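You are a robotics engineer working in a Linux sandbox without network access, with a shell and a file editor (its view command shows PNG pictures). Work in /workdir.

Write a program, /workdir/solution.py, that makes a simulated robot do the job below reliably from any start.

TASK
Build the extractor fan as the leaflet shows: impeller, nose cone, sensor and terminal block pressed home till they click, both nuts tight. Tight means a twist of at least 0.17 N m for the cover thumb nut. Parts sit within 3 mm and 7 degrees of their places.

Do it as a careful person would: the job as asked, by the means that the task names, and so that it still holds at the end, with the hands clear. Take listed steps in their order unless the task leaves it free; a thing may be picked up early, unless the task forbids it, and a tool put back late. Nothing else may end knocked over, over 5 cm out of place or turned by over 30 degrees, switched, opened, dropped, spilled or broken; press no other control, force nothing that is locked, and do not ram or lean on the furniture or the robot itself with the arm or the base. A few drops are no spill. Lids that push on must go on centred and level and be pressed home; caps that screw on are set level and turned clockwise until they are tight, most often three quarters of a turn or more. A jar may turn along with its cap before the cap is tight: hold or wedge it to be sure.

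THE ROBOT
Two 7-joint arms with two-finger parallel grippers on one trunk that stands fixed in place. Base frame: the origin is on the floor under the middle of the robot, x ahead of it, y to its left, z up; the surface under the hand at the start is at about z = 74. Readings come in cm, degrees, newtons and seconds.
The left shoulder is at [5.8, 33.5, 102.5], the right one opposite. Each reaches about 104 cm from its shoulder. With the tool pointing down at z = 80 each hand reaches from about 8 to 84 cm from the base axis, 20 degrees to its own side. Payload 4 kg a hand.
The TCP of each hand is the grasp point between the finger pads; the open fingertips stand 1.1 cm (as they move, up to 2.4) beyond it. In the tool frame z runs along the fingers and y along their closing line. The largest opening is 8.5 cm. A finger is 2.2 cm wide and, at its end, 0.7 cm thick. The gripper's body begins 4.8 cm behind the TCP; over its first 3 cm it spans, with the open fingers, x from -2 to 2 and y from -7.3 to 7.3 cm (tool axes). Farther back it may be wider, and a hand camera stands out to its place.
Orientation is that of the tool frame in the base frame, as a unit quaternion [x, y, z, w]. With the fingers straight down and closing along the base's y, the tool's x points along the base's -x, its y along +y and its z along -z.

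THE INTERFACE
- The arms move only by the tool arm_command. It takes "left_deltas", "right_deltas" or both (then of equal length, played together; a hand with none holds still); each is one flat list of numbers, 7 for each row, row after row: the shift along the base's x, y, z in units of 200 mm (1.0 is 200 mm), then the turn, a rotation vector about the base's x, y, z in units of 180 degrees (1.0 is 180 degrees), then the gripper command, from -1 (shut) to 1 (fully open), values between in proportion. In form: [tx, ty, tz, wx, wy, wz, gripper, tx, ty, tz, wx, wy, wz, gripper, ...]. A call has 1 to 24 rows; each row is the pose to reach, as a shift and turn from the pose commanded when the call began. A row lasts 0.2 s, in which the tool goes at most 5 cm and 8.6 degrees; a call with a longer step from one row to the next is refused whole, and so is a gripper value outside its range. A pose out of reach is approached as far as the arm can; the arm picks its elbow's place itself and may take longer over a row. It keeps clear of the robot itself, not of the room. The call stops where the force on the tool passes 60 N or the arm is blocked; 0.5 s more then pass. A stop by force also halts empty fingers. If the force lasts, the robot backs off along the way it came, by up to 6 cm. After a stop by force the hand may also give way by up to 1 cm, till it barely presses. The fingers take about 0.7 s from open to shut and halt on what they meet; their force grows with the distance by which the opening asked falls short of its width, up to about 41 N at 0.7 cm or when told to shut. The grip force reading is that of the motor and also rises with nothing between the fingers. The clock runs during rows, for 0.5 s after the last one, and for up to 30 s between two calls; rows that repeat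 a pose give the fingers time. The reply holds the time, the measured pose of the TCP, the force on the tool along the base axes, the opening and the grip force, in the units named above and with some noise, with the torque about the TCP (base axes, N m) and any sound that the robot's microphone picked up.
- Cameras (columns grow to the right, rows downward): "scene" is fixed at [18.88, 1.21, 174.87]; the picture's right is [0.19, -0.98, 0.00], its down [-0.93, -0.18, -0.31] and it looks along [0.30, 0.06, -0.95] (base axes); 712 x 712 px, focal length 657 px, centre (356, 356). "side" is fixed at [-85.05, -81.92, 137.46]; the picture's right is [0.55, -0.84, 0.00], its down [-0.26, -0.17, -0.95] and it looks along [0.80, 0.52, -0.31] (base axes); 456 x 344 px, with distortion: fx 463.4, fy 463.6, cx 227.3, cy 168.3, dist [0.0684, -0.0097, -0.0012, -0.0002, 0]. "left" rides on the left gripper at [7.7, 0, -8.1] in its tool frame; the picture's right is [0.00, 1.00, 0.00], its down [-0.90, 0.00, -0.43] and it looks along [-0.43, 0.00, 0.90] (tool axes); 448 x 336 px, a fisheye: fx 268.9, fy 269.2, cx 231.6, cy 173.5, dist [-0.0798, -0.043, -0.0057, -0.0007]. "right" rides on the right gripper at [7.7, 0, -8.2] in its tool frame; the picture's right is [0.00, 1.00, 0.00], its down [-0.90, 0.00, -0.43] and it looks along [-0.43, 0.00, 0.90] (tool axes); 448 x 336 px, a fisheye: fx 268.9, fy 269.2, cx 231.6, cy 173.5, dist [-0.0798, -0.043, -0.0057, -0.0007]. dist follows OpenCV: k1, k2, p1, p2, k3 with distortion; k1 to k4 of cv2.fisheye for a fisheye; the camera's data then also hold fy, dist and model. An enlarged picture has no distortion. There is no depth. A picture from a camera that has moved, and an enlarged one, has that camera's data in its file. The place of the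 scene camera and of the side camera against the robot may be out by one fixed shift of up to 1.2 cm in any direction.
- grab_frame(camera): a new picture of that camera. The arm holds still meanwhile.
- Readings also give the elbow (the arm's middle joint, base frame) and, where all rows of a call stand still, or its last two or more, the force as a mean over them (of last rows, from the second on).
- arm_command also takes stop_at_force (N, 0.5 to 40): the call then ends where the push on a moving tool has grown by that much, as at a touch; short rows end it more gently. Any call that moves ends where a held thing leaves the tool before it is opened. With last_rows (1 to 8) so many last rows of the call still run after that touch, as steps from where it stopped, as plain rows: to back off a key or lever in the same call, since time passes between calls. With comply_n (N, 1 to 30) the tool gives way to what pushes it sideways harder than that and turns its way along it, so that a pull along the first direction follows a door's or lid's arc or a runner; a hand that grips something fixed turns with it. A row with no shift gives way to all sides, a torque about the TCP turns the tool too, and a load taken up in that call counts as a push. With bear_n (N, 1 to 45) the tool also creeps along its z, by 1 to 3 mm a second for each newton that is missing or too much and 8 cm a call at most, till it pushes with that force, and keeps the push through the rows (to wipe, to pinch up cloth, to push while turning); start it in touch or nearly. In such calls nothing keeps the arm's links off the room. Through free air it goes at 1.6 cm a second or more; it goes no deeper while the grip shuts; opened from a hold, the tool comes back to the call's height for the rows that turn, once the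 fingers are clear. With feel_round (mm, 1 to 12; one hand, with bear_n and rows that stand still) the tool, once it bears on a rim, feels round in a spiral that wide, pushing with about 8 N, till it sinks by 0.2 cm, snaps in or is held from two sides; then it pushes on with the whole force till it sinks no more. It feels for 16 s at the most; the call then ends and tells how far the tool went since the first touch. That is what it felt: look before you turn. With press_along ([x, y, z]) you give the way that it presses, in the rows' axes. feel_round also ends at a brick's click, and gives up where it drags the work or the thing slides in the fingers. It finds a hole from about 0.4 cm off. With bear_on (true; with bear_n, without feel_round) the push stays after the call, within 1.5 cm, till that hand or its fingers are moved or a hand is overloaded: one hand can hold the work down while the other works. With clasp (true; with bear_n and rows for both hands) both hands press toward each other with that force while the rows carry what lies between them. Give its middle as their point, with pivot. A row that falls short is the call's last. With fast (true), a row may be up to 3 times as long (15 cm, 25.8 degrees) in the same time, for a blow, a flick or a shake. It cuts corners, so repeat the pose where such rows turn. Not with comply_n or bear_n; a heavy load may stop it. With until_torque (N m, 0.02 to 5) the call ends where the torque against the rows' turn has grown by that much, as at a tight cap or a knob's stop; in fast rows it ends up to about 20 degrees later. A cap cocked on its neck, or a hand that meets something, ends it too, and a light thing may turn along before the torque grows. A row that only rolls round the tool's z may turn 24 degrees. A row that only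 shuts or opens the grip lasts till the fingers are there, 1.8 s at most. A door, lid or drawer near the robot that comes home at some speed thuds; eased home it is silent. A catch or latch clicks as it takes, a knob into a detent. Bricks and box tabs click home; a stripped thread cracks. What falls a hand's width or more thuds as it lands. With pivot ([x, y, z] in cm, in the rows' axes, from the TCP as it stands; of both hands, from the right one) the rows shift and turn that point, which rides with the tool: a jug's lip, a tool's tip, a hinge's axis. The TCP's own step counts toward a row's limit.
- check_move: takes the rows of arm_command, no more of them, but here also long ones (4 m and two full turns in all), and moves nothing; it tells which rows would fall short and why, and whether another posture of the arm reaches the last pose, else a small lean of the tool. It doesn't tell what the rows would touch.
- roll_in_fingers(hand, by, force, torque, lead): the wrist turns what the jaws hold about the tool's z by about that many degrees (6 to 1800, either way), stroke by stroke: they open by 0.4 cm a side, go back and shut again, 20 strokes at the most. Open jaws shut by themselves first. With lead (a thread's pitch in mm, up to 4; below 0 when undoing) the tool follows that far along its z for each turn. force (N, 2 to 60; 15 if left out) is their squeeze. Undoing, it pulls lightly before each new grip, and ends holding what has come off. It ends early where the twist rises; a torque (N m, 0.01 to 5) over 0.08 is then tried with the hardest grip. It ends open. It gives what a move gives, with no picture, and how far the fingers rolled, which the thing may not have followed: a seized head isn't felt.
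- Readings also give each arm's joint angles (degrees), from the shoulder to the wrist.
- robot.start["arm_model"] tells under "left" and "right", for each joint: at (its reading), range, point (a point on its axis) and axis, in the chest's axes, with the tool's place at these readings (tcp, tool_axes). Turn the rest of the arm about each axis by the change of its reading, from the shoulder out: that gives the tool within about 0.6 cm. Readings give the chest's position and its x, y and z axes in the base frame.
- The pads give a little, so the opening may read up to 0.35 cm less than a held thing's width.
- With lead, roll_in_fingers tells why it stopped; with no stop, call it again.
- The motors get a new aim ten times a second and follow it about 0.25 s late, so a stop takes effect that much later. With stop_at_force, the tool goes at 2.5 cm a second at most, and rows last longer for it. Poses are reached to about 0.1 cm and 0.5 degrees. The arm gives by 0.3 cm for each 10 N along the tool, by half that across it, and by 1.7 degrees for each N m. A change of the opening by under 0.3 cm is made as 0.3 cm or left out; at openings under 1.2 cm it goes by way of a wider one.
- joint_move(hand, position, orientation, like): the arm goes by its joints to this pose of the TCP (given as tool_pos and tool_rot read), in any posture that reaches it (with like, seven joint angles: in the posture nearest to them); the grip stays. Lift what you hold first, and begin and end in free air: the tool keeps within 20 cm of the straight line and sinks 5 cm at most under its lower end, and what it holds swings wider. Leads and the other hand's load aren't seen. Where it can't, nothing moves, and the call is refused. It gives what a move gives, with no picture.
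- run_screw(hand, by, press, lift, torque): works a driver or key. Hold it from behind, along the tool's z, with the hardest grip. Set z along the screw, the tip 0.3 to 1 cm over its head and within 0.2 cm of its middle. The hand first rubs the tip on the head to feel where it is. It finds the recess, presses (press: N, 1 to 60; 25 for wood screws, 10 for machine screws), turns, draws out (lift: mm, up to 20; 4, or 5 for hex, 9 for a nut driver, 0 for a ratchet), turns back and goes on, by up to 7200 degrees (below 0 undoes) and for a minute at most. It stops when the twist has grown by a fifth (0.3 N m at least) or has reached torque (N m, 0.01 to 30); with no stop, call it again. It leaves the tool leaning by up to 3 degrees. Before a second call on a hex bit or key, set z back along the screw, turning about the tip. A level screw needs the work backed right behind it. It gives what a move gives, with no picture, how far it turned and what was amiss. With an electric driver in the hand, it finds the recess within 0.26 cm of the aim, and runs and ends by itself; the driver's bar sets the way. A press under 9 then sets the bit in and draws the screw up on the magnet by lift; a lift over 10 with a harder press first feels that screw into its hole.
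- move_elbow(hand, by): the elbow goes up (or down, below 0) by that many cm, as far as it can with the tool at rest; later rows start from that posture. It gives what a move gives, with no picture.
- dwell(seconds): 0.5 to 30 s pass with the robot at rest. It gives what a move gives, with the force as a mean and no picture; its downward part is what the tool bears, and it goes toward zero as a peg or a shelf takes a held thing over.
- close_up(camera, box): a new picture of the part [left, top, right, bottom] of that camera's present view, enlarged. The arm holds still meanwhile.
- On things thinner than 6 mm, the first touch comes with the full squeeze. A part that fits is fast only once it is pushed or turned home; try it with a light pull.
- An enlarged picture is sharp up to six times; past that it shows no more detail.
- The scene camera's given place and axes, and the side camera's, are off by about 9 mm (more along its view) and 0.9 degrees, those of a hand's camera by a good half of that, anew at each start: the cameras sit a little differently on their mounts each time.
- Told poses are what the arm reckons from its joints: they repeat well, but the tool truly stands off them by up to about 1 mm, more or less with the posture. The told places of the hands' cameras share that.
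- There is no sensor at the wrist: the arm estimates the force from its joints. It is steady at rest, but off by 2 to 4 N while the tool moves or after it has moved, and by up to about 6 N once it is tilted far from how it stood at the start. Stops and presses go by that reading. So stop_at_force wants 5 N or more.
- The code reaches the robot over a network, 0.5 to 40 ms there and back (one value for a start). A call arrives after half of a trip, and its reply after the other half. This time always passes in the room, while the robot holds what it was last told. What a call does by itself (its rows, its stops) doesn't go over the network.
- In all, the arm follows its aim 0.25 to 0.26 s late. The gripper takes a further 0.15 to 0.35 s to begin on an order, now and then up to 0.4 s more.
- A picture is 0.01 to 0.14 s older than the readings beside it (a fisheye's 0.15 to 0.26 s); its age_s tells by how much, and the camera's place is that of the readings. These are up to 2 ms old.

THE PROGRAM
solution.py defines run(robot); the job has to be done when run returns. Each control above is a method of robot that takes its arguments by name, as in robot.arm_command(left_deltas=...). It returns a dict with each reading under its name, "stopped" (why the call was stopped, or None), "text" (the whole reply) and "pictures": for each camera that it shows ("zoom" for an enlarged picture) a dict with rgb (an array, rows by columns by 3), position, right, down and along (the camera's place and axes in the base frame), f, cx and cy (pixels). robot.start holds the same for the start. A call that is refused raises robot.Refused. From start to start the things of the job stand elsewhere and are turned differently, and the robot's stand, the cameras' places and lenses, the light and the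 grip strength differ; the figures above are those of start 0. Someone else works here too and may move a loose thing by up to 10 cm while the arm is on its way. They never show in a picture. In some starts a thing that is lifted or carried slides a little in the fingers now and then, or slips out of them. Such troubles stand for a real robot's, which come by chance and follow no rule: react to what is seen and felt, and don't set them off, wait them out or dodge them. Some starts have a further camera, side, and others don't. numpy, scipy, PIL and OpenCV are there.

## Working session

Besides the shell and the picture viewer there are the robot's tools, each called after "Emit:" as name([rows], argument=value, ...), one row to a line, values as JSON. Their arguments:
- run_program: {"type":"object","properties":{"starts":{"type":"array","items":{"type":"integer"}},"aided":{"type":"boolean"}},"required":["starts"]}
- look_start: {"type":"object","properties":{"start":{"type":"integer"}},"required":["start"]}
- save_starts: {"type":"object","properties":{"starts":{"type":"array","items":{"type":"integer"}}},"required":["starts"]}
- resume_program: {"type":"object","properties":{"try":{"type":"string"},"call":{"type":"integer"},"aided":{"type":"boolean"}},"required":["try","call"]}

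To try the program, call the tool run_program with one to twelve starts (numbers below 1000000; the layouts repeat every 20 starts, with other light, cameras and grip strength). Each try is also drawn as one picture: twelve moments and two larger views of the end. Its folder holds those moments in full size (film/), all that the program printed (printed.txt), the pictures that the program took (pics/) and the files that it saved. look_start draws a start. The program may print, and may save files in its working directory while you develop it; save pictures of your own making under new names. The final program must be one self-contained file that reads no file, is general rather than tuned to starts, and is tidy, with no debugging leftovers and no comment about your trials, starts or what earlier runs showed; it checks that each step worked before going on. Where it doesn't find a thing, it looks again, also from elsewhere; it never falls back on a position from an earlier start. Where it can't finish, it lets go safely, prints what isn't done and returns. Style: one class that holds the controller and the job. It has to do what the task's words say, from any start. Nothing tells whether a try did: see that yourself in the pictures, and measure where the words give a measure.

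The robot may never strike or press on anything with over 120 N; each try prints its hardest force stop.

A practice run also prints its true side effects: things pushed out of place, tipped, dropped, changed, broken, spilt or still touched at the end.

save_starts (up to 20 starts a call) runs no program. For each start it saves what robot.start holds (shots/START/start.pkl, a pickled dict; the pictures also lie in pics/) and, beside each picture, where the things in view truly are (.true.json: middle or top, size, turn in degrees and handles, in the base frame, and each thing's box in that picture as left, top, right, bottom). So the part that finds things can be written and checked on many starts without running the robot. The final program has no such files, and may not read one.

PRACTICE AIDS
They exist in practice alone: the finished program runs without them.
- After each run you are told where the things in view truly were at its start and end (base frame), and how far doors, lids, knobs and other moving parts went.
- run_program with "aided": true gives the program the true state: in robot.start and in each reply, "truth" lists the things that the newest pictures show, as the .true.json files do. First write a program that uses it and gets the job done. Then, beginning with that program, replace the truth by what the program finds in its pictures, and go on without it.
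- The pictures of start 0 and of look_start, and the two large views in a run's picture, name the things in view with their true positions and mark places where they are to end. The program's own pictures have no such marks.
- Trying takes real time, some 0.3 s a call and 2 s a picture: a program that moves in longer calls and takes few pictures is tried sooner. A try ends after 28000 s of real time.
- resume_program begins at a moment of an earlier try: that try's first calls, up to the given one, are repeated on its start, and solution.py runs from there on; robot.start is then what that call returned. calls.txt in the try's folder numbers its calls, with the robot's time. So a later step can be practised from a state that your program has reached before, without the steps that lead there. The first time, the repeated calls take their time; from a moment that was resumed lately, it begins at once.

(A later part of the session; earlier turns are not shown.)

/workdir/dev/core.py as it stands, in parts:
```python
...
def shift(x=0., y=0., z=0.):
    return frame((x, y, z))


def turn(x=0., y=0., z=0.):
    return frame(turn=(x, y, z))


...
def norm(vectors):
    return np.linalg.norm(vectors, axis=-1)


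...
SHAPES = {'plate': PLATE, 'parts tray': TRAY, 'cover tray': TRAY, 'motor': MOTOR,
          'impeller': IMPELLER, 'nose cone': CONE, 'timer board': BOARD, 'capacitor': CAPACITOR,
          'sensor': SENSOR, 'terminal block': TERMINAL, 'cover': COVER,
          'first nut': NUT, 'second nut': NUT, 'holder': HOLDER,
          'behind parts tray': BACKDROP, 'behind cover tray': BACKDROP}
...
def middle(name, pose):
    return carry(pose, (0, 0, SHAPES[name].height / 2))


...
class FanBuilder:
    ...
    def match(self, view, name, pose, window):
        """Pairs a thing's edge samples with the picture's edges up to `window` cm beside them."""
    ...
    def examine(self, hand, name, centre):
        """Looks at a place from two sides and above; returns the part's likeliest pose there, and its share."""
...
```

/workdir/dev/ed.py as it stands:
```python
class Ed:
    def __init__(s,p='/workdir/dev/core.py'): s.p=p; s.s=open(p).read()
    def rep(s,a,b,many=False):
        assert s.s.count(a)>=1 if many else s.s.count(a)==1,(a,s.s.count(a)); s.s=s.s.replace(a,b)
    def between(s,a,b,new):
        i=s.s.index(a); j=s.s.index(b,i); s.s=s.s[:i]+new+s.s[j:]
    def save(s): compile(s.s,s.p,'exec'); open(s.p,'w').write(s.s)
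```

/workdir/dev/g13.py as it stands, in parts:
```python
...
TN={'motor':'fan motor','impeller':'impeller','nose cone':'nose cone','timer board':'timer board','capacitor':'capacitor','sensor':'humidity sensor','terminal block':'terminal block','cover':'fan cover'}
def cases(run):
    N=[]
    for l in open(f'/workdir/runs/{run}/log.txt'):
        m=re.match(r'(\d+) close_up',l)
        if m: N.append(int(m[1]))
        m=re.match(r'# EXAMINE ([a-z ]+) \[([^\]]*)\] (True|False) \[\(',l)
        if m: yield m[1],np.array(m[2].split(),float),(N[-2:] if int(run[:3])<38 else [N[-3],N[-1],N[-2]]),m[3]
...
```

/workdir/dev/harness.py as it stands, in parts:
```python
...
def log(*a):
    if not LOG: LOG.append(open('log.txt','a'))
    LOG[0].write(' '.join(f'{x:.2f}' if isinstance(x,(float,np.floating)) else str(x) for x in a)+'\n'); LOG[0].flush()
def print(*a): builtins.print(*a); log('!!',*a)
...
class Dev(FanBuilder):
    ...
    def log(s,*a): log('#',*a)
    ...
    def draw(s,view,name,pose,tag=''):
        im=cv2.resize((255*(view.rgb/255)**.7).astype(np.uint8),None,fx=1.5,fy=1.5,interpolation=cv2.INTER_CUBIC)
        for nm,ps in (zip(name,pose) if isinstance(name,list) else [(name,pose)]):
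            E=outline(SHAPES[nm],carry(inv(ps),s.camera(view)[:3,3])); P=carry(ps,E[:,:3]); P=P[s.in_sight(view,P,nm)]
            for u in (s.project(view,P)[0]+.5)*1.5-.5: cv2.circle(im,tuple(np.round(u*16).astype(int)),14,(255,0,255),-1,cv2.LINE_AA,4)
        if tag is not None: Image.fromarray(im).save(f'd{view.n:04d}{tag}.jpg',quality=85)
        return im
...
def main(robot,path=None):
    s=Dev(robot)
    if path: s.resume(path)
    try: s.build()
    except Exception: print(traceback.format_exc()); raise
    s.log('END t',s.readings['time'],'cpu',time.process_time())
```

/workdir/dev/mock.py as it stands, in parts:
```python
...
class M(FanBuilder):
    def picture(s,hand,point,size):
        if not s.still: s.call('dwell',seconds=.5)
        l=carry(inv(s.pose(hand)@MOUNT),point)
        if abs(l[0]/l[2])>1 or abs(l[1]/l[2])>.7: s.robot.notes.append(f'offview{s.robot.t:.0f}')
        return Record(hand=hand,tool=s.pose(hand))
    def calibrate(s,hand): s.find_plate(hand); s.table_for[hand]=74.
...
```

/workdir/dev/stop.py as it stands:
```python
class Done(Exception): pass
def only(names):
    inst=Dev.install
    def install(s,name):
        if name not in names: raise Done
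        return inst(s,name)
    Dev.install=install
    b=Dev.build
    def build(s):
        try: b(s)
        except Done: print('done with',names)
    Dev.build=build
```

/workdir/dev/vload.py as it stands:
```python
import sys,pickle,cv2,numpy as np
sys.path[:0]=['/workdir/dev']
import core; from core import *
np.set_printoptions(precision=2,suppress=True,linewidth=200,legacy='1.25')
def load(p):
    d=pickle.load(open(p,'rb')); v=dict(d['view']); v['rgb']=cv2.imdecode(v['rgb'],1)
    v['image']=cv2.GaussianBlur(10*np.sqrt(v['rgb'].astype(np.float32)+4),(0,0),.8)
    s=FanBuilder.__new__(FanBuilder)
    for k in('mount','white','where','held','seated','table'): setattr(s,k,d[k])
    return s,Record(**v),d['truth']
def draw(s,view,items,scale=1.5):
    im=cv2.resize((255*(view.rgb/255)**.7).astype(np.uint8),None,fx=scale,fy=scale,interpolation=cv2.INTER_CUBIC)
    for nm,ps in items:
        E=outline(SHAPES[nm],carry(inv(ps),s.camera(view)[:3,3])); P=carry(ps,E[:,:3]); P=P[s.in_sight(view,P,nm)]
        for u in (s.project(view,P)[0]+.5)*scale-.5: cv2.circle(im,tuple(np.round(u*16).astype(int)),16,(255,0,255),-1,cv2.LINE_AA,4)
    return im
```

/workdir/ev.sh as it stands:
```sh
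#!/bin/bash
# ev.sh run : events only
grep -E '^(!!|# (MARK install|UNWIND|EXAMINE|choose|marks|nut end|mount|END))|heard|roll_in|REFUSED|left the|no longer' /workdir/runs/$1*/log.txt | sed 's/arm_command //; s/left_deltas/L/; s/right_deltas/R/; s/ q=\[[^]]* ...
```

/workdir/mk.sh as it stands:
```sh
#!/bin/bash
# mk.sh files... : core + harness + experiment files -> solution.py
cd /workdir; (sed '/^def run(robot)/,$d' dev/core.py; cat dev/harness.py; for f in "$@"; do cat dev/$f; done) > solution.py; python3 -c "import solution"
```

```bash
cd /workdir/dev; export OMP_NUM_THREADS=1; cat > g16.py <<'E'
from g13 import *
run,n=sys.argv[1],int(sys.argv[2])
for name,c,N,was in cases(run):
    if N[1]!=n: continue
    s,v1,T=load(f'/workdir/runs/{run}/view{N[1]:04d}.pkl'); v0=load(f'/workdir/runs/{run}/view{N[0]:04d}.pkl')[1]
    V=iter([v0,load(f'/workdir/runs/{run}/view{N[2]:04d}.pkl')[1] if int(run[:3])>37 else v0,v1]); s.look=lambda *a:next(V); s.bearing=lambda *a:0; s.where.pop(name,None)
    L=T['nuts'] if 'nut' in name else [T[TN[name]]]; t=min(L,key=lambda t:norm(c-t['centre'])); print(t)
    f0=s.fit; F=[]
    def fit(*a,**k):
        r=f0(*a,**k); F.append(r); print(len(F),'guess',middle(name,a[2])-t['centre'],a[2][:3,2],'->',middle(name,r[0])-t['centre'],r[0][:3,2],round(r[1],2)); return r
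    s.fit=fit; p,sh=s.examine('left',name,c)
    Image.fromarray(np.hstack([draw(s,v,[(name,p)],1.5) for v in(v0,v1)])).save('/tmp/ex.png')
E
python3 g16.py 037_start26 270 | cut -c1-220 | head -40
```

```text
{'name': 'fan motor', 'centre': [38.9, 2.7, 76.9], 'size': [3.8, 3.8, 3.8], 'yaw': 33.0, 'tilt': 97, 'foot_top_z': [74.2, 79.6]}
1 guess [-0.12 -1.53 -0.53] [0. 0. 1.] -> [-0.12 -1.48 -0.61] [0.01 0.07 1.  ] 0.34
2 guess [ 0.08 -0.93  0.47] [0. 0. 1.] -> [ 0.42 -1.05  0.76] [-0.04 -0.12  0.99] 0.39
3 guess [0.38 2.27 1.47] [0. 0. 1.] -> [0.26 2.26 1.5 ] [-0.07  0.07  0.99] 0.2
4 guess [0.18 1.37 2.47] [0. 0. 1.] -> [0.18 1.26 2.57] [-0.06  0.13  0.99] 0.28
5 guess [ 0.48 -1.83  0.09] [ 0.41 -0.28  0.87] -> [ 0.6  -1.79  0.32] [ 0.47 -0.26  0.84] 0.39
6 guess [-0.02  1.87  1.09] [-0.08  0.49  0.87] -> [0.13 1.78 1.32] [-0.07  0.46  0.88] 0.25
7 guess [0.18 0.97 2.09] [-0.19  0.46  0.87] -> [0.27 0.92 2.17] [-0.22  0.49  0.84] 0.27
8 guess [0.28 0.07 3.09] [-0.15  0.48  0.87] -> [0.26 0.27 3.03] [-0.03  0.31  0.95] 0.31
9 guess [ 0.48 -1.33  0.09] [ 0.18 -0.85  0.5 ] -> [ 0.5  -1.31  0.43] [ 0.27 -0.8   0.53] 0.38
10 guess [ 0.68 -2.23  1.09] [ 0.24 -0.83  0.5 ] -> [ 0.66 -2.16  0.94] [ 0.19 -0.85  0.49] 0.41
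11 guess [ 2.28 -1.73  2.09] [ 0.43 -0.75  0.5 ] -> [ 2.23 -1.59  2.13] [ 0.4  -0.84  0.37] 0.38
12 guess [ 3.18 -1.83  3.09] [ 0.48 -0.72  0.5 ] -> [ 3.31 -1.64  3.48] [ 0.42 -0.78  0.46] 0.41
13 guess [-0.22  0.87 -0.53] [-0.3   0.95  0.  ] -> [-0.11  0.71 -0.67] [-0.32  0.95 -0.05] 0.5
14 guess [ 0.68 -1.13  0.47] [ 0.2  -0.98  0.  ] -> [ 0.53 -1.37  0.28] [ 0.29 -0.95  0.12] 0.68
15 guess [ 1.78 -1.03  1.47] [ 0.2  -0.98  0.  ] -> [ 1.73 -1.17  1.53] [ 0.27 -0.95  0.13] 0.47
16 guess [2.58 0.47 2.47] [-0.23  0.97  0.  ] -> [2.78 0.37 2.9 ] [-0.19  0.98 -0.01] 0.33
17 guess [ 0.08 -0.03 -0.62] [-0.26  0.83 -0.5 ] -> [ 0.01 -0.18 -0.18] [-0.42  0.78 -0.46] 0.42
18 guess [ 0.28 -1.03  0.38] [-0.26  0.83 -0.5 ] -> [ 0.43 -0.97  0.3 ] [-0.25  0.81 -0.53] 0.42
19 guess [ 0.58 -2.03  1.38] [-0.13  0.86 -0.5 ] -> [ 0.66 -2.41  1.36] [-0.21  0.68 -0.7 ] 0.39
20 guess [ 2.48 -0.83  2.38] [-0.5   0.71 -0.5 ] -> [ 2.9  -0.58  3.11] [-0.44  0.77 -0.47] 0.42
21 guess [-0.02  1.87 -0.68] [ 0.14 -0.48 -0.87] -> [-0.07  1.98 -0.54] [ 0.12 -0.27 -0.95] 0.22
22 guess [0.18 1.07 0.32] [ 0.14 -0.48 -0.87] -> [0.21 0.96 0.5 ] [ 0.1  -0.45 -0.89] 0.29
23 guess [0.38 0.07 1.32] [ 0.21 -0.45 -0.87] -> [0.32 0.07 1.35] [ 0.14 -0.45 -0.88] 0.26
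24 guess [1.68 1.17 2.32] [-0.2  -0.46 -0.87] -> [1.74 1.15 2.45] [-0.17 -0.47 -0.87] 0.28
25 guess [ 0.58 -1.63 -0.53] [-0. -0. -1.] -> [ 0.58 -1.55 -0.65] [ 0.   -0.01 -1.  ] 0.41
26 guess [-0.22  2.17  0.47] [-0.  0. -1.] -> [-0.5   2.01  0.41] [-0.1  -0.06 -0.99] 0.24
27 guess [0.18 1.37 1.47] [ 0.  0. -1.] -> [0.17 1.01 1.38] [ 0.01 -0.17 -0.99] 0.25
28 guess [0.38 0.47 2.47] [-0. -0. -1.] -> [0.57 0.42 2.65] [ 0.13  0.16 -0.98] 0.26
29 guess [ 0.53 -1.37  0.28] [ 0.29 -0.95  0.12] -> [ 0.53 -1.37  0.28] [ 0.29 -0.95  0.12] 0.69
30 guess [ 0.23 -0.4   0.16] [-0.29  0.95 -0.12] -> [ 0.47 -0.44  0.42] [-0.19  0.97 -0.17] 0.39
31 guess [-0.11  0.71 -0.67] [-0.32  0.95 -0.05] -> [-0.1   0.71 -0.67] [-0.32  0.95 -0.05] 0.5
32 guess [ 0.22 -0.25 -0.62] [ 0.32 -0.95  0.05] -> [ 0.28 -0.21 -0.89] [ 0.29 -0.95 -0.05] 0.41
33 guess [ 1.73 -1.17  1.53] [ 0.27 -0.95  0.13] -> [ 1.64 -1.19  1.44] [ 0.27 -0.95  0.13] 0.46
34 guess [ 1.45 -0.19  1.41] [-0.27  0.95 -0.13] -> [ 1.14 -0.14  1.15] [-0.34  0.91 -0.23] 0.46
35 guess [ 0.53 -1.37  0.28] [ 0.29 -0.93 -0.21] -> [ 0.49 -1.16  0.15] [ 0.2  -0.94 -0.28] 0.39
36 guess [ 0.53 -1.37  0.28] [ 0.29 -0.95 -0.14] -> [ 0.53 -1.37  0.28] [ 0.29 -0.95  0.12] 0.67
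37 guess [ 0.53 -1.37  0.28] [ 0.34 -0.92  0.19] -> [ 0.53 -1.37  0.28] [ 0.29 -0.95  0.12] 0.68
38 guess [ 0.53 -1.37  0.28] [ 0.29 -0.85  0.44] -> [ 0.56 -1.36  0.46] [ 0.32 -0.84  0.43] 0.39
39 guess [ 0.53 -1.37  0.28] [ 0.22 -0.91  0.36] -> [ 0.53 -1.36  0.3 ] [ 0.31 -0.94  0.16] 0.55
```

View /tmp/ex.png

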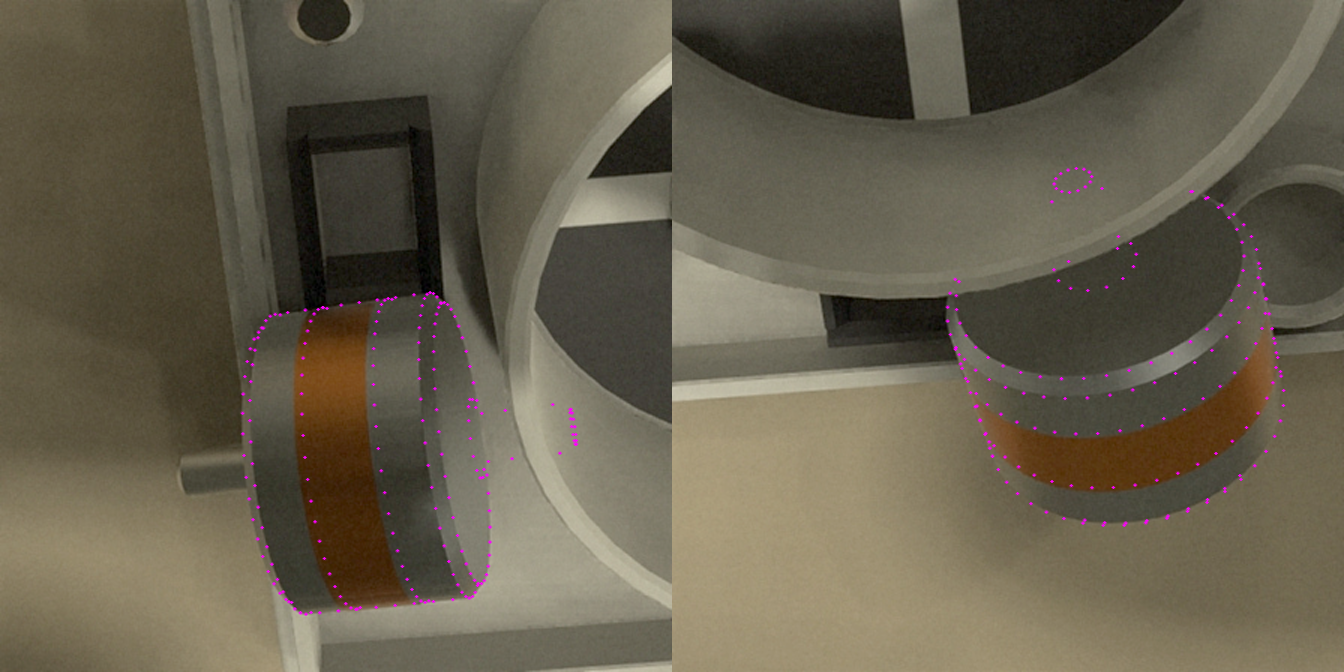

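```bash
cd /workdir/dev; export OMP_NUM_THREADS=1; python3 - <<'E'
from ed import Ed
e=Ed()
e.rep("""        end_over = shift(z=2 * SHAPES[name].edges[:, 2].mean()) @ turn(x=180)
""","""        body = SHAPES[name].solids[0]
        end_over = shift(z=body.z0 + body.z1) @ turn(x=180)
""")
e.save()
E
(POS=1 timeout 560 python3 g13.py 037_start23 037_start24 036_start20 > /tmp/a.txt 2>&1 &); POS=1 timeout 560 python3 g13.py 037_start26 037_start25 036_start21 035_start17 > /tmp/b.txt 2>&1; sleep 30; cat /tmp/a.txt /tmp/b.txt
```

```text
037_start23 105 motor off=2.6 was=True now=True [0.88, 0.87, 0.87, 0.87] 11s err=0.07 tilt=90/90
037_start23 205 motor off=1.5 was=True now=True [0.9, 0.9, 0.9, 0.9] 11s err=0.12 tilt=90/90
037_start23 255 motor off=1.9 was=True now=True [0.9, 0.9, 0.9, 0.89] 21s err=0.11 tilt=90/90
037_start23 313 motor off=0.1 was=True now=True [0.9, 0.9, 0.89, 0.89] 21s err=0.08 tilt=3/3
037_start23 343 motor off=0.6 was=True now=True [0.91, 0.91, 0.91, 0.9] 11s err=0.08 tilt=32/32
037_start23 745 motor off=24.6 was=True now=False [0.44, 0.31, 0.28, 0.26] 10s
037_start24 92 motor off=0.0 was=True now=True [0.86, 0.86, 0.86, 0.86] 12s err=0.13 tilt=0/0
037_start24 122 motor off=0.2 was=True now=True [0.87, 0.87, 0.87, 0.87] 14s err=0.08 tilt=0/0
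037_start24 194 motor off=0.3 was=True now=True [0.83, 0.82, 0.81, 0.8] 28s err=0.05 tilt=138/138
037_start24 276 motor off=0.3 was=False now=True [0.81, 0.8, 0.79, 0.79] 29s err=0.14 tilt=127/127
036_start20 92 motor off=0.3 was=True now=True [0.78, 0.77, 0.77, 0.77] 29s err=0.11 tilt=7/7
036_start20 145 impeller off=0.2 was=True now=True [0.81, 0.81, 0.81, 0.8] 53s err=0.10 tilt=3/4
037_start26 113 motor off=0.1 was=True now=True [0.83, 0.81, 0.81, 0.81] 11s err=0.03 tilt=0/0
037_start26 270 motor off=1.6 was=True now=True [0.92, 0.91, 0.91, 0.91] 20s err=0.15 tilt=97/97
037_start26 406 motor off=3.9 was=True now=True [0.86, 0.85, 0.84, 0.83] 21s err=0.11 tilt=138/138
037_start26 924 motor off=0.2 was=False now=False [0.0, 0.0, 0.0, 0.0] 9s
037_start25 92 motor off=18.9 was=True now=True [0.62, 0.56, 0.55, 0.54] 11s err=20.53 tilt=121/29
037_start25 283 motor off=0.2 was=False now=True [0.84, 0.83, 0.83, 0.83] 21s err=0.10 tilt=29/29
036_start21 90 motor off=0.1 was=True now=True [0.86, 0.86, 0.86, 0.86] 12s err=0.11 tilt=0/0
036_start21 172 impeller off=0.0 was=True now=True [0.86, 0.86, 0.86, 0.86] 28s err=0.12 tilt=0/0
036_start21 226 nose cone off=0.3 was=True now=True [0.92, 0.91, 0.9, 0.9] 8s err=0.08 tilt=0/0
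036_start21 279 timer board off=0.1 was=True now=True [0.91, 0.91, 0.91, 0.91] 14s err=0.09 tilt=74/74
036_start21 349 capacitor off=0.1 was=True now=True [1.0, 1.0, 1.0, 1.0] 11s err=0.03 tilt=180/0
036_start21 446 sensor off=0.1 was=True now=True [0.81, 0.81, 0.81, 0.81] 9s err=0.04 tilt=90/90
036_start21 579 terminal block off=0.1 was=True now=True [0.95, 0.94, 0.94, 0.94] 18s err=0.06 tilt=90/90
035_start17 90 motor off=0.0 was=True now=True [0.94, 0.94, 0.94, 0.94] 16s err=0.06 tilt=137/136
035_start17 130 motor off=0.0 was=True now=True [0.96, 0.96, 0.96, 0.95] 16s err=0.07 tilt=137/137
```

```bash
cd /workdir; cp dev/core.py dev/core_v8.py; export OMP_NUM_THREADS=1; (timeout 560 python3 dev/mock.py "range(0,6)" > /tmp/a.txt 2>&1 &); timeout 560 python3 dev/mock.py "range(0,12)" motor > /tmp/b.txt 2>&1; cat /tmp/a.txt /tmp/b.txt | cut -c1-260
```

```text
Traceback (most recent call last):
  File "/workdir/dev/mock.py", line 134, in <module>
    for n in a[1].split(','): builtins.print(trial(S%20,[n],S,n),flush=True)
                                             ~~~~~^^^^^^^^^^^^^^
  File "/workdir/dev/mock.py", line 126, in trial
    try: m.build()
         ~~~~~~~^^
  File "/workdir/dev/core.py", line 1471, in build
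    self.persist(lambda: self.install(name), lambda: self.look_again(name))
    ~~~~~~~~~~~~^^^^^^^^^^^^^^^^^^^^^^^^^^^^^^^^^^^^^^^^^^^^^^^^^^^^^^^^^^^
  File "/workdir/dev/core.py", line 1461, in persist
    return task()
  File "/workdir/dev/core.py", line 1471, in <lambda>
    self.persist(lambda: self.install(name), lambda: self.look_again(name))
                         ~~~~~~~~~~~~^^^^^^
  File "/workdir/dev/mock.py", line 124, in install
    inst(n)
    ~~~~^^^
  File "/workdir/dev/core.py", line 1420, in install
    self.search(hand, name)
    ~~~~~~~~~~~^^^^^^^^^^^^
  File "/workdir/dev/core.py", line 987, in search
    best = max(best, self.examine(hand, name, point), key=second)
                     ~~~~~~~~~~~~^^^^^^^^^^^^^^^^^^^
  File "/workdir/dev/core.py", line 1017, in examine
    guesses = [pose @ flip for pose, _ in best_fits(guesses) for flip in (np.eye(4), end_over)]
                                          ~~~~~~~~~^^^^^^^^^
  File "/workdir/dev/core.py", line 1008, in best_fits
    return sorted((fit for fit in fits if possible(fit[0])), key=second, reverse=True)[:3]
           ~~~~~~^^^^^^^^^^^^^^^^^^^^^^^^^^^^^^^^^^^^^^^^^^^^^^^^^^^^^^^^^^^^^^^^^^^^^
  File "/workdir/dev/core.py", line 1008, in <genexpr>
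    return sorted((fit for fit in fits if possible(fit[0])), key=second, reverse=True)[:3]
                                          ~~~~~~~~^^^^^^^^
  File "/workdir/dev/core.py", line 1004, in possible
    and np.mean([self.in_sight(view, points, name) for view in views]) > .4)
                 ~~~~~~~~~~~~~^^^^^^^^^^^^^^^^^^^^
  File "/workdir/dev/core.py", line 649, in in_sight
    pixels, depth = self.project(view, points)
                    ~~~~~~~~~~~~^^^^^^^^^^^^^^
  File "/workdir/dev/core.py", line 634, in project
    return local[:, :2] / np.maximum(local[:, 2:], 1e-3) * view.f + view.centre, local[:, 2]
                                                           ^^^^^^
AttributeError: 'types.SimpleNamespace' object has no attribute 'f'
```

```bash
cd /workdir; export OMP_NUM_THREADS=1; sed -i 's/return Record(hand=hand,tool=s.pose(hand))/return Record(hand=hand,tool=s.pose(hand),f=200.,centre=np.array([224,224.]),image=np.zeros((448,448,1)),opening=s.robot.w[hand])/' dev/mock.py; cat /tmp/a.txt | cut -c1-250; (timeout 560 python3 dev/mock.py "range(0,12)" motor > /tmp/b.txt 2>&1); cat /tmp/a.txt /tmp/b.txt | cut -c1-260
```

```text
0/0 t=596 y=52/47 unw=1 The fan is built. | 
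1/1 t=565 y=53/53 unw=0 The fan is built. | 
2/2 t=552 y=52/47 unw=0 The fan is built. | 
3/3 t=520 y=52/46 unw=0 The fan is built. | 

036_start20 367 timer board off=0.2 was=True now=True [0.75, 0.75, 0.75, 0.75] 14s err=0.09 tilt=90/90
036_start20 397 timer board off=0.1 was=True now=True [0.73, 0.73, 0.73, 0.73] 14s err=0.12 tilt=89/90
036_start20 480 capacitor off=0.1 was=True now=True [0.99, 0.99, 0.98, 0.98] 11s err=0.05 tilt=90/90
036_start20 608 sensor off=0.0 was=True now=True [0.8, 0.77, 0.77, 0.77] 10s err=0.02 tilt=90/90
036_start20 630 sensor off=0.1 was=True now=True [0.75, 0.75, 0.75, 0.75] 10s err=0.09 tilt=90/90
036_start20 737 terminal block off=0.2 was=True now=True [0.86, 0.81, 0.81, 0.77] 10s err=0.02 tilt=90/90
036_start20 792 terminal block off=0.3 was=True now=True [0.92, 0.9, 0.89, 0.89] 10s err=0.06 tilt=91/90
036_start20 880 cover off=0.2 was=True now=True [0.95, 0.95, 0.95, 0.95] 25s err=0.16 tilt=3/3
036_start20 932 first nut off=0.1 was=True now=True [0.87, 0.86, 0.85, 0.85] 10s err=0.12 tilt=3/0
036_start20 1024 second nut off=0.1 was=True now=True [0.86, 0.85, 0.83, 0.83] 9s err=0.13 tilt=3/0
0/0 t=201 y=51/47 unw=1 motor left the fingers. ok | DROP motor up=-1 floor=0.4 [-24.5  -0.2]
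1/1 t=85 y=48/53 unw=0 motor left the fingers. ok | DROP motor up=1 floor=0.4 [-19.2  -7.9]
2/2 t=137 y=51/47 unw=0 motor left the fingers. ok | DROP motor up=-1 floor=0.0 [  1.6 -13.1]
3/3 t=86 y=45/46 unw=0 motor left the fingers. ok | DROP motor up=1 floor=0.4 [-18.9  -7.7]
4/4 t=134 y=53/53 unw=0 motor left the fingers. ok | DROP motor up=0 floor=0.0 [-9.7 -1.9]
5/5 t=145 y=55/56 unw=1 motor left the fingers. ok | DROP motor up=-1 floor=0.4 [-13.3  -9.9]
6/6 t=161 y=47/49 unw=0 motor left the fingers. ok | DROP motor up=-1 floor=0.0 [-15.5  -1.8]
7/7 t=95 y=49/50 unw=1 motor left the fingers. ok | DROP motor up=1 floor=0.4 [-18.6  -2.4]
8/8 t=179 y=48/45 unw=1 motor left the fingers. ok | DROP motor up=-1 floor=0.0 [-11.   -5.6]
9/9 t=130 y=43/47 unw=0 motor left the fingers. ok | DROP motor up=0 floor=0.5 [6. 6.]
10/10 t=184 y=47/44 unw=0 motor left the fingers. ok | DROP motor up=-1 floor=0.0 [-11.2  -3.3]
11/11 t=87 y=44/46 unw=0 motor left the fingers. ok | DROP motor up=1 floor=0.0 [-13.6  -5.9]
```

```bash
cd /workdir; for r in 23 24 25 26; do echo "== $r"; grep -E '^(!!|# (MARK|UNWIND-no|EXAMINE.*True))' runs/037_start$r/log.txt | cut -c1-130 | grep -v "was DROPPED" | head -42 | tail -22; done
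```

```text
== 23
# UNWIND-no: DROP motor from [52.68 -0.42 82.33] plate frame [-2.54 -0.49  8.31]
# MARK install motor 333 t 750.80 cpu 252.28
# MARK search motor 334 t 751.80 cpu 252.28
# EXAMINE motor [52.34 12.06 75.57] True [(0.88, 0.85), (0.88, 0.85), (0.87, 0.85), (0.87, 0.85), (0.87, 0.85), (0.87, 0.85), (0.7
# MARK insert 353 t 787.50 cpu 262.74
# UNWIND-no: DROP motor from [53.23 -3.03 82.87] plate frame [0.   0.   8.84]
# MARK install motor 363 t 814.60 cpu 275.71
# MARK search motor 364 t 815.60 cpu 275.71
!! Trouble: the motor was not found.
# MARK install motor 488 t 1131.50 cpu 403.61
# MARK search motor 489 t 1132.50 cpu 403.61
!! Trouble: the motor was not found.
# MARK install motor 612 t 1450.80 cpu 535.02
# MARK search motor 613 t 1451.80 cpu 535.02
# EXAMINE motor [76.71 18.93 75.57] True [(0.82, -0.25), (0.77, -0.29), (0.71, -0.26), (0.7, 0.45), (0.61, 0.49), (0.57, 0.71), (0
# UNWIND-no: SHOVE motor
!! Trouble: no way to get at the motor.
# MARK install motor 735 t 1786.60 cpu 687.89
# MARK search motor 736 t 1787.60 cpu 687.89
# EXAMINE motor [74.67  9.3  75.92] True [(0.64, 0.03), (0.64, 0.03), (0.64, 0.03), (0.64, 0.03), (0.64, 0.03), (0.38, 0.04), (0.3
# UNWIND-no: SHOVE motor
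!! Trouble: no way to get at the motor.
== 24
# MARK install motor 292 t 675.90 cpu 265.00
# MARK search motor 293 t 676.90 cpu 265.00
!! Trouble: the motor was not found.
# MARK install motor 402 t 959.70 cpu 377.86
# MARK search motor 403 t 960.70 cpu 377.86
!! Trouble: the motor was not found.
# MARK install motor 511 t 1235.90 cpu 490.99
# MARK search motor 512 t 1236.90 cpu 490.99
# EXAMINE motor [22.34 41.21 75.62] True [(0.58, -0.45), (0.54, -0.45), (0.51, -0.43), (0.5, -0.2), (0.48, 0.1), (0.48, -0.1), (0.
# UNWIND-no: SHOVE motor
!! Trouble: no way to get at the motor.
# MARK install motor 590 t 1443.60 cpu 579.02
# MARK search motor 591 t 1444.60 cpu 579.03
!! Trouble: the motor was not found.
# MARK install motor 679 t 1682.90 cpu 689.39
# MARK search motor 680 t 1683.90 cpu 689.39
!! Trouble: the motor was not found.
# MARK install motor 772 t 1945.70 cpu 813.85
# MARK search motor 773 t 1946.70 cpu 813.85
!! Trouble: the motor was not found.
!! FAILED motor
!! done with ['motor', 'motor', 'motor', 'motor', 'motor', 'motor', 'impeller', 'impeller', 'impeller', 'impeller', 'nose cone', '
== 25
# EXAMINE motor [ 50.87 -15.87  76.36] True [(0.72, 0.96), (0.72, 0.95), (0.7, 0.99), (0.7, 0.94), (0.7, 0.83), (0.69, 0.98), (0.6
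# UNWIND-no: SHOVE motor
!! Trouble: no way to get at the motor.
# MARK install motor 229 t 555.60 cpu 218.59
# MARK search motor 230 t 556.60 cpu 218.59
# EXAMINE motor [ 50.78 -15.82  76.36] True [(0.84, 1.0), (0.81, 1.0), (0.81, 1.0), (0.81, 1.0), (0.8, 0.86), (0.78, 1.0), (0.78, 
# UNWIND-no: SHOVE motor
!! Trouble: no way to get at the motor.
# MARK install motor 273 t 669.20 cpu 265.04
# MARK search motor 274 t 670.20 cpu 265.04
# EXAMINE motor [ 50.77 -15.86  76.36] True [(0.79, 0.97), (0.78, 0.96), (0.76, 0.98), (0.76, 0.97), (0.75, 1.0), (0.74, 1.0), (0.
# UNWIND-no: SHOVE motor
!! Trouble: no way to get at the motor.
# MARK install motor 324 t 799.30 cpu 318.46
# MARK search motor 325 t 800.30 cpu 318.46
# EXAMINE motor [ 50.87 -15.87  76.36] True [(0.82, 1.0), (0.79, 0.9), (0.78, 0.96), (0.74, 1.0), (0.74, 1.0), (0.74, 0.9), (0.72,
# UNWIND-no: SHOVE motor
!! Trouble: no way to get at the motor.
# MARK install motor 368 t 917.50 cpu 367.76
# MARK search motor 369 t 918.50 cpu 367.76
# EXAMINE motor [ 50.75 -15.74  76.36] True [(0.78, 0.88), (0.76, 1.0), (0.75, 1.0), (0.74, 1.0), (0.73, 1.0), (0.73, 0.97), (0.73
# UNWIND-no: SHOVE motor
== 26
# EXAMINE motor [44.7  -3.7  76.02] True [(0.66, -0.77), (0.58, -0.78), (0.53, -0.78), (0.51, -0.75), (0.51, -0.88), (0.49, -0.93)
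!! Trouble: the motor is not where it was.
# MARK install motor 421 t 1020.40 cpu 382.87
# MARK search motor 422 t 1021.40 cpu 382.87
!! Trouble: the motor was not found.
# MARK install motor 538 t 1334.90 cpu 519.54
# MARK search motor 539 t 1335.90 cpu 519.55
!! Trouble: the motor was not found.
# MARK install motor 635 t 1615.30 cpu 650.96
# MARK search motor 636 t 1616.30 cpu 650.96
# EXAMINE motor [ 43.98 -10.05  76.37] True [(0.65, -0.71), (0.56, -0.81), (0.49, -0.5), (0.47, -0.8), (0.45, -0.51), (0.44, 0.27)
!! Trouble: the motor is not where it was.
# MARK install motor 730 t 1898.40 cpu 788.96
# MARK search motor 731 t 1899.40 cpu 788.97
# EXAMINE motor [44.74 -3.64 76.02] True [(0.64, -0.79), (0.57, -0.8), (0.55, -0.78), (0.52, -0.63), (0.52, -0.78), (0.51, -0.88),
# MARK insert 904 t 2350.70 cpu 955.53
# UNWIND-no: DROP motor from [50.73 17.43 85.8 ] plate frame [-20.25  11.8   11.83]
# MARK install motor 914 t 2381.60 cpu 972.68
# MARK search motor 915 t 2382.70 cpu 972.68
!! Trouble: the motor was not found.
!! FAILED motor
!! done with ['motor', 'motor', 'motor', 'motor', 'motor', 'motor', 'impeller', 'impeller', 'impeller', 'impeller', 'nose cone', '
```

```bash
cd /workdir; for r in 24 25 26; do echo "== $r"; grep -E '^(!!|# (MARK|UNWIND-no: DROP))' runs/037_start$r/log.txt | cut -c1-130 | grep -v "was DROPPED" | grep -v "MARK search" | head -24; done
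cat > dev/r1.py <<'E'
import glob,re
def find_mark(robot,runs):
    t=robot.start['time']; L=[]
    for run in runs:
        for l in open(f'/workdir/runs/{run}/log.txt'):
            m=re.match(r'# MARK .* (\d+) t ([\d.]+) cpu',l)
            if m:
                p=f'/workdir/runs/{run}/mark_{m[1]}.pkl'; R=pickle.load(open(p,'rb'))['readings']
                L.append((sum(norm(np.subtract(R[k],robot.start[k])) for k in('left_tool_pos','right_tool_pos'))+abs(float(m[2])-t)/100,p))
    log('resume',min(L)); return min(L)[1]
E
cat > dev/r3.py <<'E'
def run(robot):
    only(['motor']); main(robot,find_mark(robot,['037_start23','037_start24','037_start25','037_start26']))
E
./mk.sh stop.py r1.py r3.py
```

```text
== 24
# MARK install motor 62 t 134.80 cpu 46.96
# MARK insert 72 t 149.20 cpu 49.07
# UNWIND-no: DROP motor from [39.27 21.1  82.89] plate frame [-12.4   -2.43   8.82]
# MARK install motor 82 t 173.80 cpu 61.38
# MARK insert 102 t 205.70 cpu 71.17
# UNWIND-no: DROP motor from [39.28 22.97 82.81] plate frame [-14.19  -2.4    8.74]
# MARK install motor 112 t 231.20 cpu 83.71
# MARK insert 132 t 264.30 cpu 93.53
# UNWIND-no: DROP motor from [41.33  9.7  82.84] plate frame [-1.   -0.2   8.77]
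# MARK install motor 142 t 292.10 cpu 105.90
!! Trouble: the motor was not found.
# MARK install motor 292 t 675.90 cpu 265.00
!! Trouble: the motor was not found.
# MARK install motor 402 t 959.70 cpu 377.86
!! Trouble: the motor was not found.
# MARK install motor 511 t 1235.90 cpu 490.99
!! Trouble: no way to get at the motor.
# MARK install motor 590 t 1443.60 cpu 579.02
!! Trouble: the motor was not found.
# MARK install motor 679 t 1682.90 cpu 689.39
!! Trouble: the motor was not found.
# MARK install motor 772 t 1945.70 cpu 813.85
!! Trouble: the motor was not found.
!! FAILED motor
== 25
# MARK install motor 62 t 135.60 cpu 47.12
# MARK insert 72 t 150.30 cpu 49.29
# UNWIND-no: DROP motor from [42.68  1.15 82.8 ] plate frame [-0.    0.    8.74]
# MARK install motor 82 t 177.20 cpu 61.55
!! Trouble: no way to get at the motor.
# MARK install motor 101 t 227.40 cpu 87.62
!! Trouble: no way to get at the motor.
# MARK install motor 140 t 329.60 cpu 128.82
!! Trouble: no way to get at the motor.
# MARK install motor 184 t 441.70 cpu 173.49
!! Trouble: no way to get at the motor.
# MARK install motor 229 t 555.60 cpu 218.59
!! Trouble: no way to get at the motor.
# MARK install motor 273 t 669.20 cpu 265.04
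!! Trouble: no way to get at the motor.
# MARK install motor 324 t 799.30 cpu 318.46
!! Trouble: no way to get at the motor.
# MARK install motor 368 t 917.50 cpu 367.76
!! Trouble: no way to get at the motor.
# MARK install motor 405 t 1011.40 cpu 408.60
!! Trouble: no way to get at the motor.
!! FAILED motor
!! done with ['motor', 'motor', 'motor', 'motor', 'motor', 'motor', 'impeller', 'impeller', 'impeller', 'impeller', 'nose cone', '
== 26
# MARK install motor 62 t 136.70 cpu 46.87
# MARK insert 72 t 153.60 cpu 48.99
# UNWIND-no: DROP motor from [38.21  6.57 82.74] plate frame [-11.17  -2.33   8.77]
# MARK install motor 82 t 182.30 cpu 61.36
# MARK insert 123 t 276.10 cpu 98.26
# UNWIND-no: DROP motor from [40.82 -2.21 82.46] plate frame [-2.1  -0.95  8.49]
# MARK install motor 133 t 303.60 cpu 110.72
!! Trouble: the motor was not found.
# MARK install motor 230 t 555.80 cpu 213.08
# MARK insert 311 t 737.20 cpu 262.64
# UNWIND-no: DROP motor from [42.89 -2.19 85.75] plate frame [-1.9   1.1  11.78]
# MARK install motor 322 t 766.40 cpu 275.18
!! Trouble: the motor is not where it was.
# MARK install motor 421 t 1020.40 cpu 382.87
!! Trouble: the motor was not found.
# MARK install motor 538 t 1334.90 cpu 519.54
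!! Trouble: the motor was not found.
# MARK install motor 635 t 1615.30 cpu 650.96
!! Trouble: the motor is not where it was.
# MARK install motor 730 t 1898.40 cpu 788.96
# MARK insert 904 t 2350.70 cpu 955.53
# UNWIND-no: DROP motor from [50.73 17.43 85.8 ] plate frame [-20.25  11.8   11.83]
# MARK install motor 914 t 2381.60 cpu 972.68
!! Trouble: the motor was not found.
```

Emit:
resume_program(try="037_start25", call=82, aided=true)

```text
start 25: the program ran to its end; ended at 288 s after 43 calls; force stops 0; side effects: none; picture: runs/038_start25/film.png
truly, at the start (base frame, cm): fan back plate middle [42.7, 1.2, 78.1], turned -94.0 degrees; fan motor middle [34.9, 18.5, 76.3], turned -87.0 degrees; timer board middle [51.9, 19.3, 76.5], turned -87.0 degrees; capacitor middle [47.3, 32.1, 76.3], turned -87.0 degrees; fan cover middle [45.4, -25.1, 78.6], turned -64.0 degrees; impeller middle [39.9, 31.0, 75.7], turned 170.0 degrees; nose cone middle [42.4, 22.5, 75.1], turned 43.0 degrees; humidity sensor middle [54.5, 23.0, 75.0], turned -164.0 degrees; terminal block middle [55.9, 30.8, 75.0], turned -67.0 degrees; cover thumb nut middle [31.3, -27.0, 75.5], turned -64.0 degrees; cover thumb nut middle [33.1, -30.7, 75.5], turned -48.0 degrees; fan parts tray middle [44.1, 25.0, 74.7], turned -87.0 degrees; fan cover tray middle [42.3, -26.7, 74.6], turned -64.0 degrees; fan leaflet middle [77.1, 1.4, 87.3], turned -97.0 degrees
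truly, at the end (base frame, cm): fan back plate middle [42.8, 1.2, 78.1], turned -94.0 degrees; fan motor middle [42.8, 1.1, 76.4], turned -83.0 degrees; timer board middle [51.9, 19.3, 76.5], turned -87.0 degrees; capacitor middle [47.3, 32.1, 76.3], turned -87.0 degrees; fan cover middle [45.4, -25.1, 78.6], turned -64.0 degrees; impeller middle [39.9, 31.0, 75.7], turned 170.0 degrees; nose cone middle [42.4, 22.5, 75.1], turned 43.0 degrees; humidity sensor middle [54.5, 23.0, 75.0], turned 172.0 degrees; terminal block middle [55.9, 30.8, 75.0], turned -67.0 degrees; cover thumb nut middle [31.3, -27.0, 75.5], turned -64.0 degrees; cover thumb nut middle [33.1, -30.7, 75.5], turned -48.0 degrees; fan parts tray middle [44.1, 25.0, 74.7], turned -87.0 degrees; fan cover tray middle [42.3, -26.7, 74.6], turned -64.0 degrees; fan leaflet middle [77.1, 1.4, 87.3], turned -97.0 degrees
done with ['motor']
```

Emit:
resume_program(try="037_start24", call=142, aided=true)

```text
start 24: the program ran to its end; ended at 529 s after 102 calls; force stops 0; side effects: none; picture: runs/039_start24/film.png
truly, at the start (base frame, cm): fan back plate middle [41.6, 8.7, 78.1], turned -90.0 degrees; fan motor middle [38.1, 28.0, 76.3], turned 73.0 degrees; timer board middle [50.4, 28.9, 76.5], turned -87.0 degrees; capacitor middle [54.6, 34.0, 76.3], turned 126.0 degrees; fan cover middle [47.7, -23.5, 78.6], turned -107.0 degrees; impeller middle [35.3, 38.1, 75.7], turned -87.0 degrees; nose cone middle [46.4, 35.1, 75.1], turned 78.0 degrees; humidity sensor middle [47.4, 31.0, 75.0], turned -129.0 degrees; terminal block middle [50.4, 41.2, 75.0], turned -137.0 degrees; cover thumb nut middle [33.9, -29.0, 75.5], turned -129.0 degrees; cover thumb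 nut middle [35.9, -9.6, 75.5], turned 106.0 degrees; fan parts tray middle [42.6, 34.5, 74.7], turned -87.0 degrees; fan leaflet middle [73.9, 18.0, 87.3], turned -104.0 degrees; fan cover tray middle [44.3, -22.5, 74.6], turned -107.0 degrees
truly, at the end (base frame, cm): fan back plate middle [41.7, 8.3, 78.1], turned -91.0 degrees; fan motor middle [41.7, 8.3, 76.4], turned 39.0 degrees; timer board middle [50.4, 28.9, 76.5], turned -87.0 degrees; capacitor middle [54.6, 34.0, 76.3], turned 126.0 degrees; fan cover middle [47.7, -23.5, 78.6], turned -107.0 degrees; impeller middle [35.3, 38.1, 75.7], turned -87.0 degrees; nose cone middle [46.4, 35.1, 75.1], turned 78.0 degrees; humidity sensor middle [47.4, 31.0, 75.0], turned -165.0 degrees; terminal block middle [50.4, 41.2, 75.0], turned -137.0 degrees; cover thumb nut middle [33.9, -29.0, 75.5], turned -129.0 degrees; cover thumb nut middle [35.9, -9.6, 75.5], turned 106.0 degrees; fan parts tray middle [42.6, 34.5, 74.7], turned -87.0 degrees; fan cover tray middle [44.3, -22.5, 74.6], turned -107.0 degrees; fan leaflet middle [73.9, 18.0, 87.3], turned -104.0 degrees
done with ['motor']
```

```bash
cd /workdir; ./ev.sh 038 190; echo; ./ev.sh 039 190; grep -h "fit\[standing" runs/03[89]*/log.txt | cut -c1-150
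```

```text
# MARK install motor 83 t 178.30 cpu 0.42
# EXAMINE motor [56.02 30.62 76.04] False [(0.36, 0)] rest [(0.31, 0.0)]
# EXAMINE motor [42.68  1.16 76.5 ] True [(0.84, 0)] rest [(0.4, 1.0)] | err[-0.01 -0.01  0.09] yaw=-85.0 tilt=29 foot=74.1 my tilt 29
# choose present left motor seating_grasps 2.10 open 5.20 hd -113 lean -28 strain 0.00
# choose pick left motor seating_grasps 2.10 open 5.20 hd -113 lean -28 strain 0.00
!! done with [motor]
# END t 288.10 cpu 65.03

# MARK install motor 143 t 293.20 cpu 0.45
# EXAMINE motor [49.74 40.57 76.05] False [(0.22, 0)] rest [(0.16, -0.73)]
# EXAMINE motor [41.61  8.3  76.5 ] True [(0.75, 0)] rest [(0.73, -0.73)] | err[-0.08  0.03 -0.06] yaw=-13.0 tilt=138 foot=73.0 my tilt 137
# choose present left motor turning_grasps 12.95 open 5.20 hd 102 lean 12 strain 0.87
# choose present left motor flat_grasps 2.39 open 4.10 hd -65 lean 0 strain 0.00
# choose pick left motor flat_grasps 2.39 open 4.10 hd -65 lean 0 strain 0.00
# choose present left motor turning_grasps 2.07 open 5.20 hd 90 lean 13 strain 0.88
# choose pick left motor turning_grasps 2.07 open 5.20 hd 90 lean 13 strain 0.88
# choose present left motor turning_grasps 10.67 open 5.20 hd 90 lean -30 strain 1
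# choose present left motor flat_grasps 1.07 open 5.20 hd -90 lean 0 strain 0.45
# choose pick left motor flat_grasps 1.07 open 5.20 hd -90 lean 0 strain 0.45
# choose present left motor turning_grasps 0.72 open 5.20 hd -120 lean -30 strain 0.18
# choose pick left motor turning_grasps 0.72 open 5.20 hd -120 lean -30 strain 0.18
# choose present left motor seating_grasps 1.88 open 5.20 hd -44 lean 0 strain 0.48
# choose pick left motor seating_grasps 1.88 open 5.20 hd -44 lean 0 strain 0.48
# UNWIND left
!! done with [motor]
# END t 529.20 cpu 76.64
# fit[standing_proud] motor 0.85 [-0.02 -0.02 -0.05] [ 0.1 -0.1 -4.8] | err[-0.09  0.03  0.05] yaw=-83.0 tilt=0 foot=74.5
# fit[standing_proud] motor 0.45 [-0.02 -0.03 -0.02] [ 0.8 -0.5 -3.6] | err[-0.1   0.01  0.68] yaw=-83.0 tilt=0 foot=74.5
# fit[standing_proud] motor 0.86 [ 0.    0.01 -0.  ] [-0.1 -0.1 -0. ] | err[-0.07 -0.04  0.09] yaw=39.0 tilt=0 foot=74.5
# fit[standing_proud] motor 0.52 [ 0.04 -0.    0.06] [ 0.3  1.  -0. ] | err[-0.04 -0.05  0.75] yaw=39.0 tilt=0 foot=74.5
```

Emit:
resume_program(try="037_start23", call=363, aided=true)

```text
start 23: the program ran to its end; ended at 1045 s after 94 calls; force stops 0; side effects: none; picture: runs/040_start23/film.png
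truly, at the start (base frame, cm): fan back plate middle [53.2, -2.8, 78.1], turned -89.0 degrees; fan motor middle [45.5, 19.0, 76.3], turned -93.0 degrees; timer board middle [62.5, 18.1, 76.5], turned -93.0 degrees; capacitor middle [65.8, 23.4, 76.3], turned -31.0 degrees; fan cover middle [58.9, -33.5, 78.6], turned -85.0 degrees; impeller middle [51.0, 27.5, 75.7], turned -170.0 degrees; nose cone middle [55.4, 17.6, 75.1], turned 147.0 degrees; humidity sensor middle [65.5, 31.2, 75.0], turned -97.0 degrees; terminal block middle [65.1, 14.8, 75.0], turned 5.0 degrees; cover thumb nut middle [41.8, -28.6, 75.5], turned 116.0 degrees; cover thumb nut middle [46.1, -34.4, 75.5], turned 123.0 degrees; fan parts tray middle [55.3, 24.5, 74.7], turned -93.0 degrees; fan cover tray middle [55.5, -33.8, 74.6], turned -85.0 degrees; fan leaflet middle [83.3, 3.7, 87.3], turned -94.0 degrees
truly, at the end (base frame, cm): fan back plate middle [53.2, -3.0, 78.1], turned -89.0 degrees; fan motor middle [53.2, -3.0, 76.4], turned 9.0 degrees; timer board middle [62.5, 18.1, 76.5], turned -93.0 degrees; capacitor middle [65.8, 23.5, 76.3], turned -31.0 degrees; fan cover middle [58.9, -33.5, 78.6], turned -85.0 degrees; impeller middle [51.0, 27.5, 75.7], turned -170.0 degrees; nose cone middle [55.4, 17.6, 75.1], turned 147.0 degrees; humidity sensor middle [65.5, 31.2, 75.0], turned -6.0 degrees; terminal block middle [65.1, 14.8, 75.0], turned 5.0 degrees; cover thumb nut middle [41.8, -28.6, 75.5], turned 116.0 degrees; cover thumb nut middle [46.1, -34.4, 75.5], turned 123.0 degrees; fan parts tray middle [55.3, 24.5, 74.7], turned -93.0 degrees; fan leaflet middle [83.3, 3.7, 87.3], turned -94.0 degrees; fan cover tray middle [55.5, -33.8, 74.6], turned -85.0 degrees
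done with ['motor']
```

Emit:
resume_program(try="037_start26", call=133, aided=true)

```text
start 26: the program ran to its end; ended at 599 s after 116 calls; force stops 0; side effects: none; picture: runs/041_start26/film.png
truly, at the start (base frame, cm): fan back plate middle [42.1, -4.1, 78.1], turned -81.0 degrees; fan motor middle [33.5, 19.1, 76.3], turned -93.0 degrees; timer board middle [50.5, 18.4, 76.5], turned -93.0 degrees; capacitor middle [49.2, 26.9, 76.3], turned 141.0 degrees; fan cover middle [47.4, -30.9, 78.6], turned -100.0 degrees; impeller middle [34.8, 31.4, 75.7], turned -18.0 degrees; nose cone middle [44.7, 17.6, 75.1], turned 9.0 degrees; humidity sensor middle [38.0, 21.4, 75.0], turned -110.0 degrees; terminal block middle [41.0, 17.0, 75.0], turned -71.0 degrees; cover thumb nut middle [32.9, -18.2, 75.5], turned 149.0 degrees; cover thumb nut middle [33.3, -35.7, 75.5], turned 161.0 degrees; fan parts tray middle [43.3, 24.7, 74.7], turned -93.0 degrees; fan cover tray middle [43.9, -30.2, 74.6], turned -100.0 degrees; fan leaflet middle [75.8, 4.7, 87.3], turned -93.0 degrees
truly, at the end (base frame, cm): fan back plate middle [42.1, -4.1, 78.1], turned -81.0 degrees; fan motor middle [42.1, -4.2, 76.4], turned -90.0 degrees; timer board middle [50.5, 18.4, 76.5], turned -93.0 degrees; capacitor middle [49.2, 26.9, 76.3], turned 141.0 degrees; fan cover middle [47.4, -30.9, 78.6], turned -100.0 degrees; impeller middle [34.8, 31.4, 75.7], turned -18.0 degrees; nose cone middle [44.7, 17.6, 75.1], turned 9.0 degrees; humidity sensor middle [38.0, 21.4, 75.0], turned 1.0 degrees; terminal block middle [41.0, 17.0, 75.0], turned -71.0 degrees; cover thumb nut middle [32.9, -18.2, 75.5], turned 149.0 degrees; cover thumb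 nut middle [33.3, -35.7, 75.5], turned 161.0 degrees; fan cover tray middle [43.9, -30.2, 74.6], turned -100.0 degrees; fan parts tray middle [43.3, 24.7, 74.7], turned -93.0 degrees; fan leaflet middle [75.8, 4.7, 87.3], turned -93.0 degrees
done with ['motor']
```

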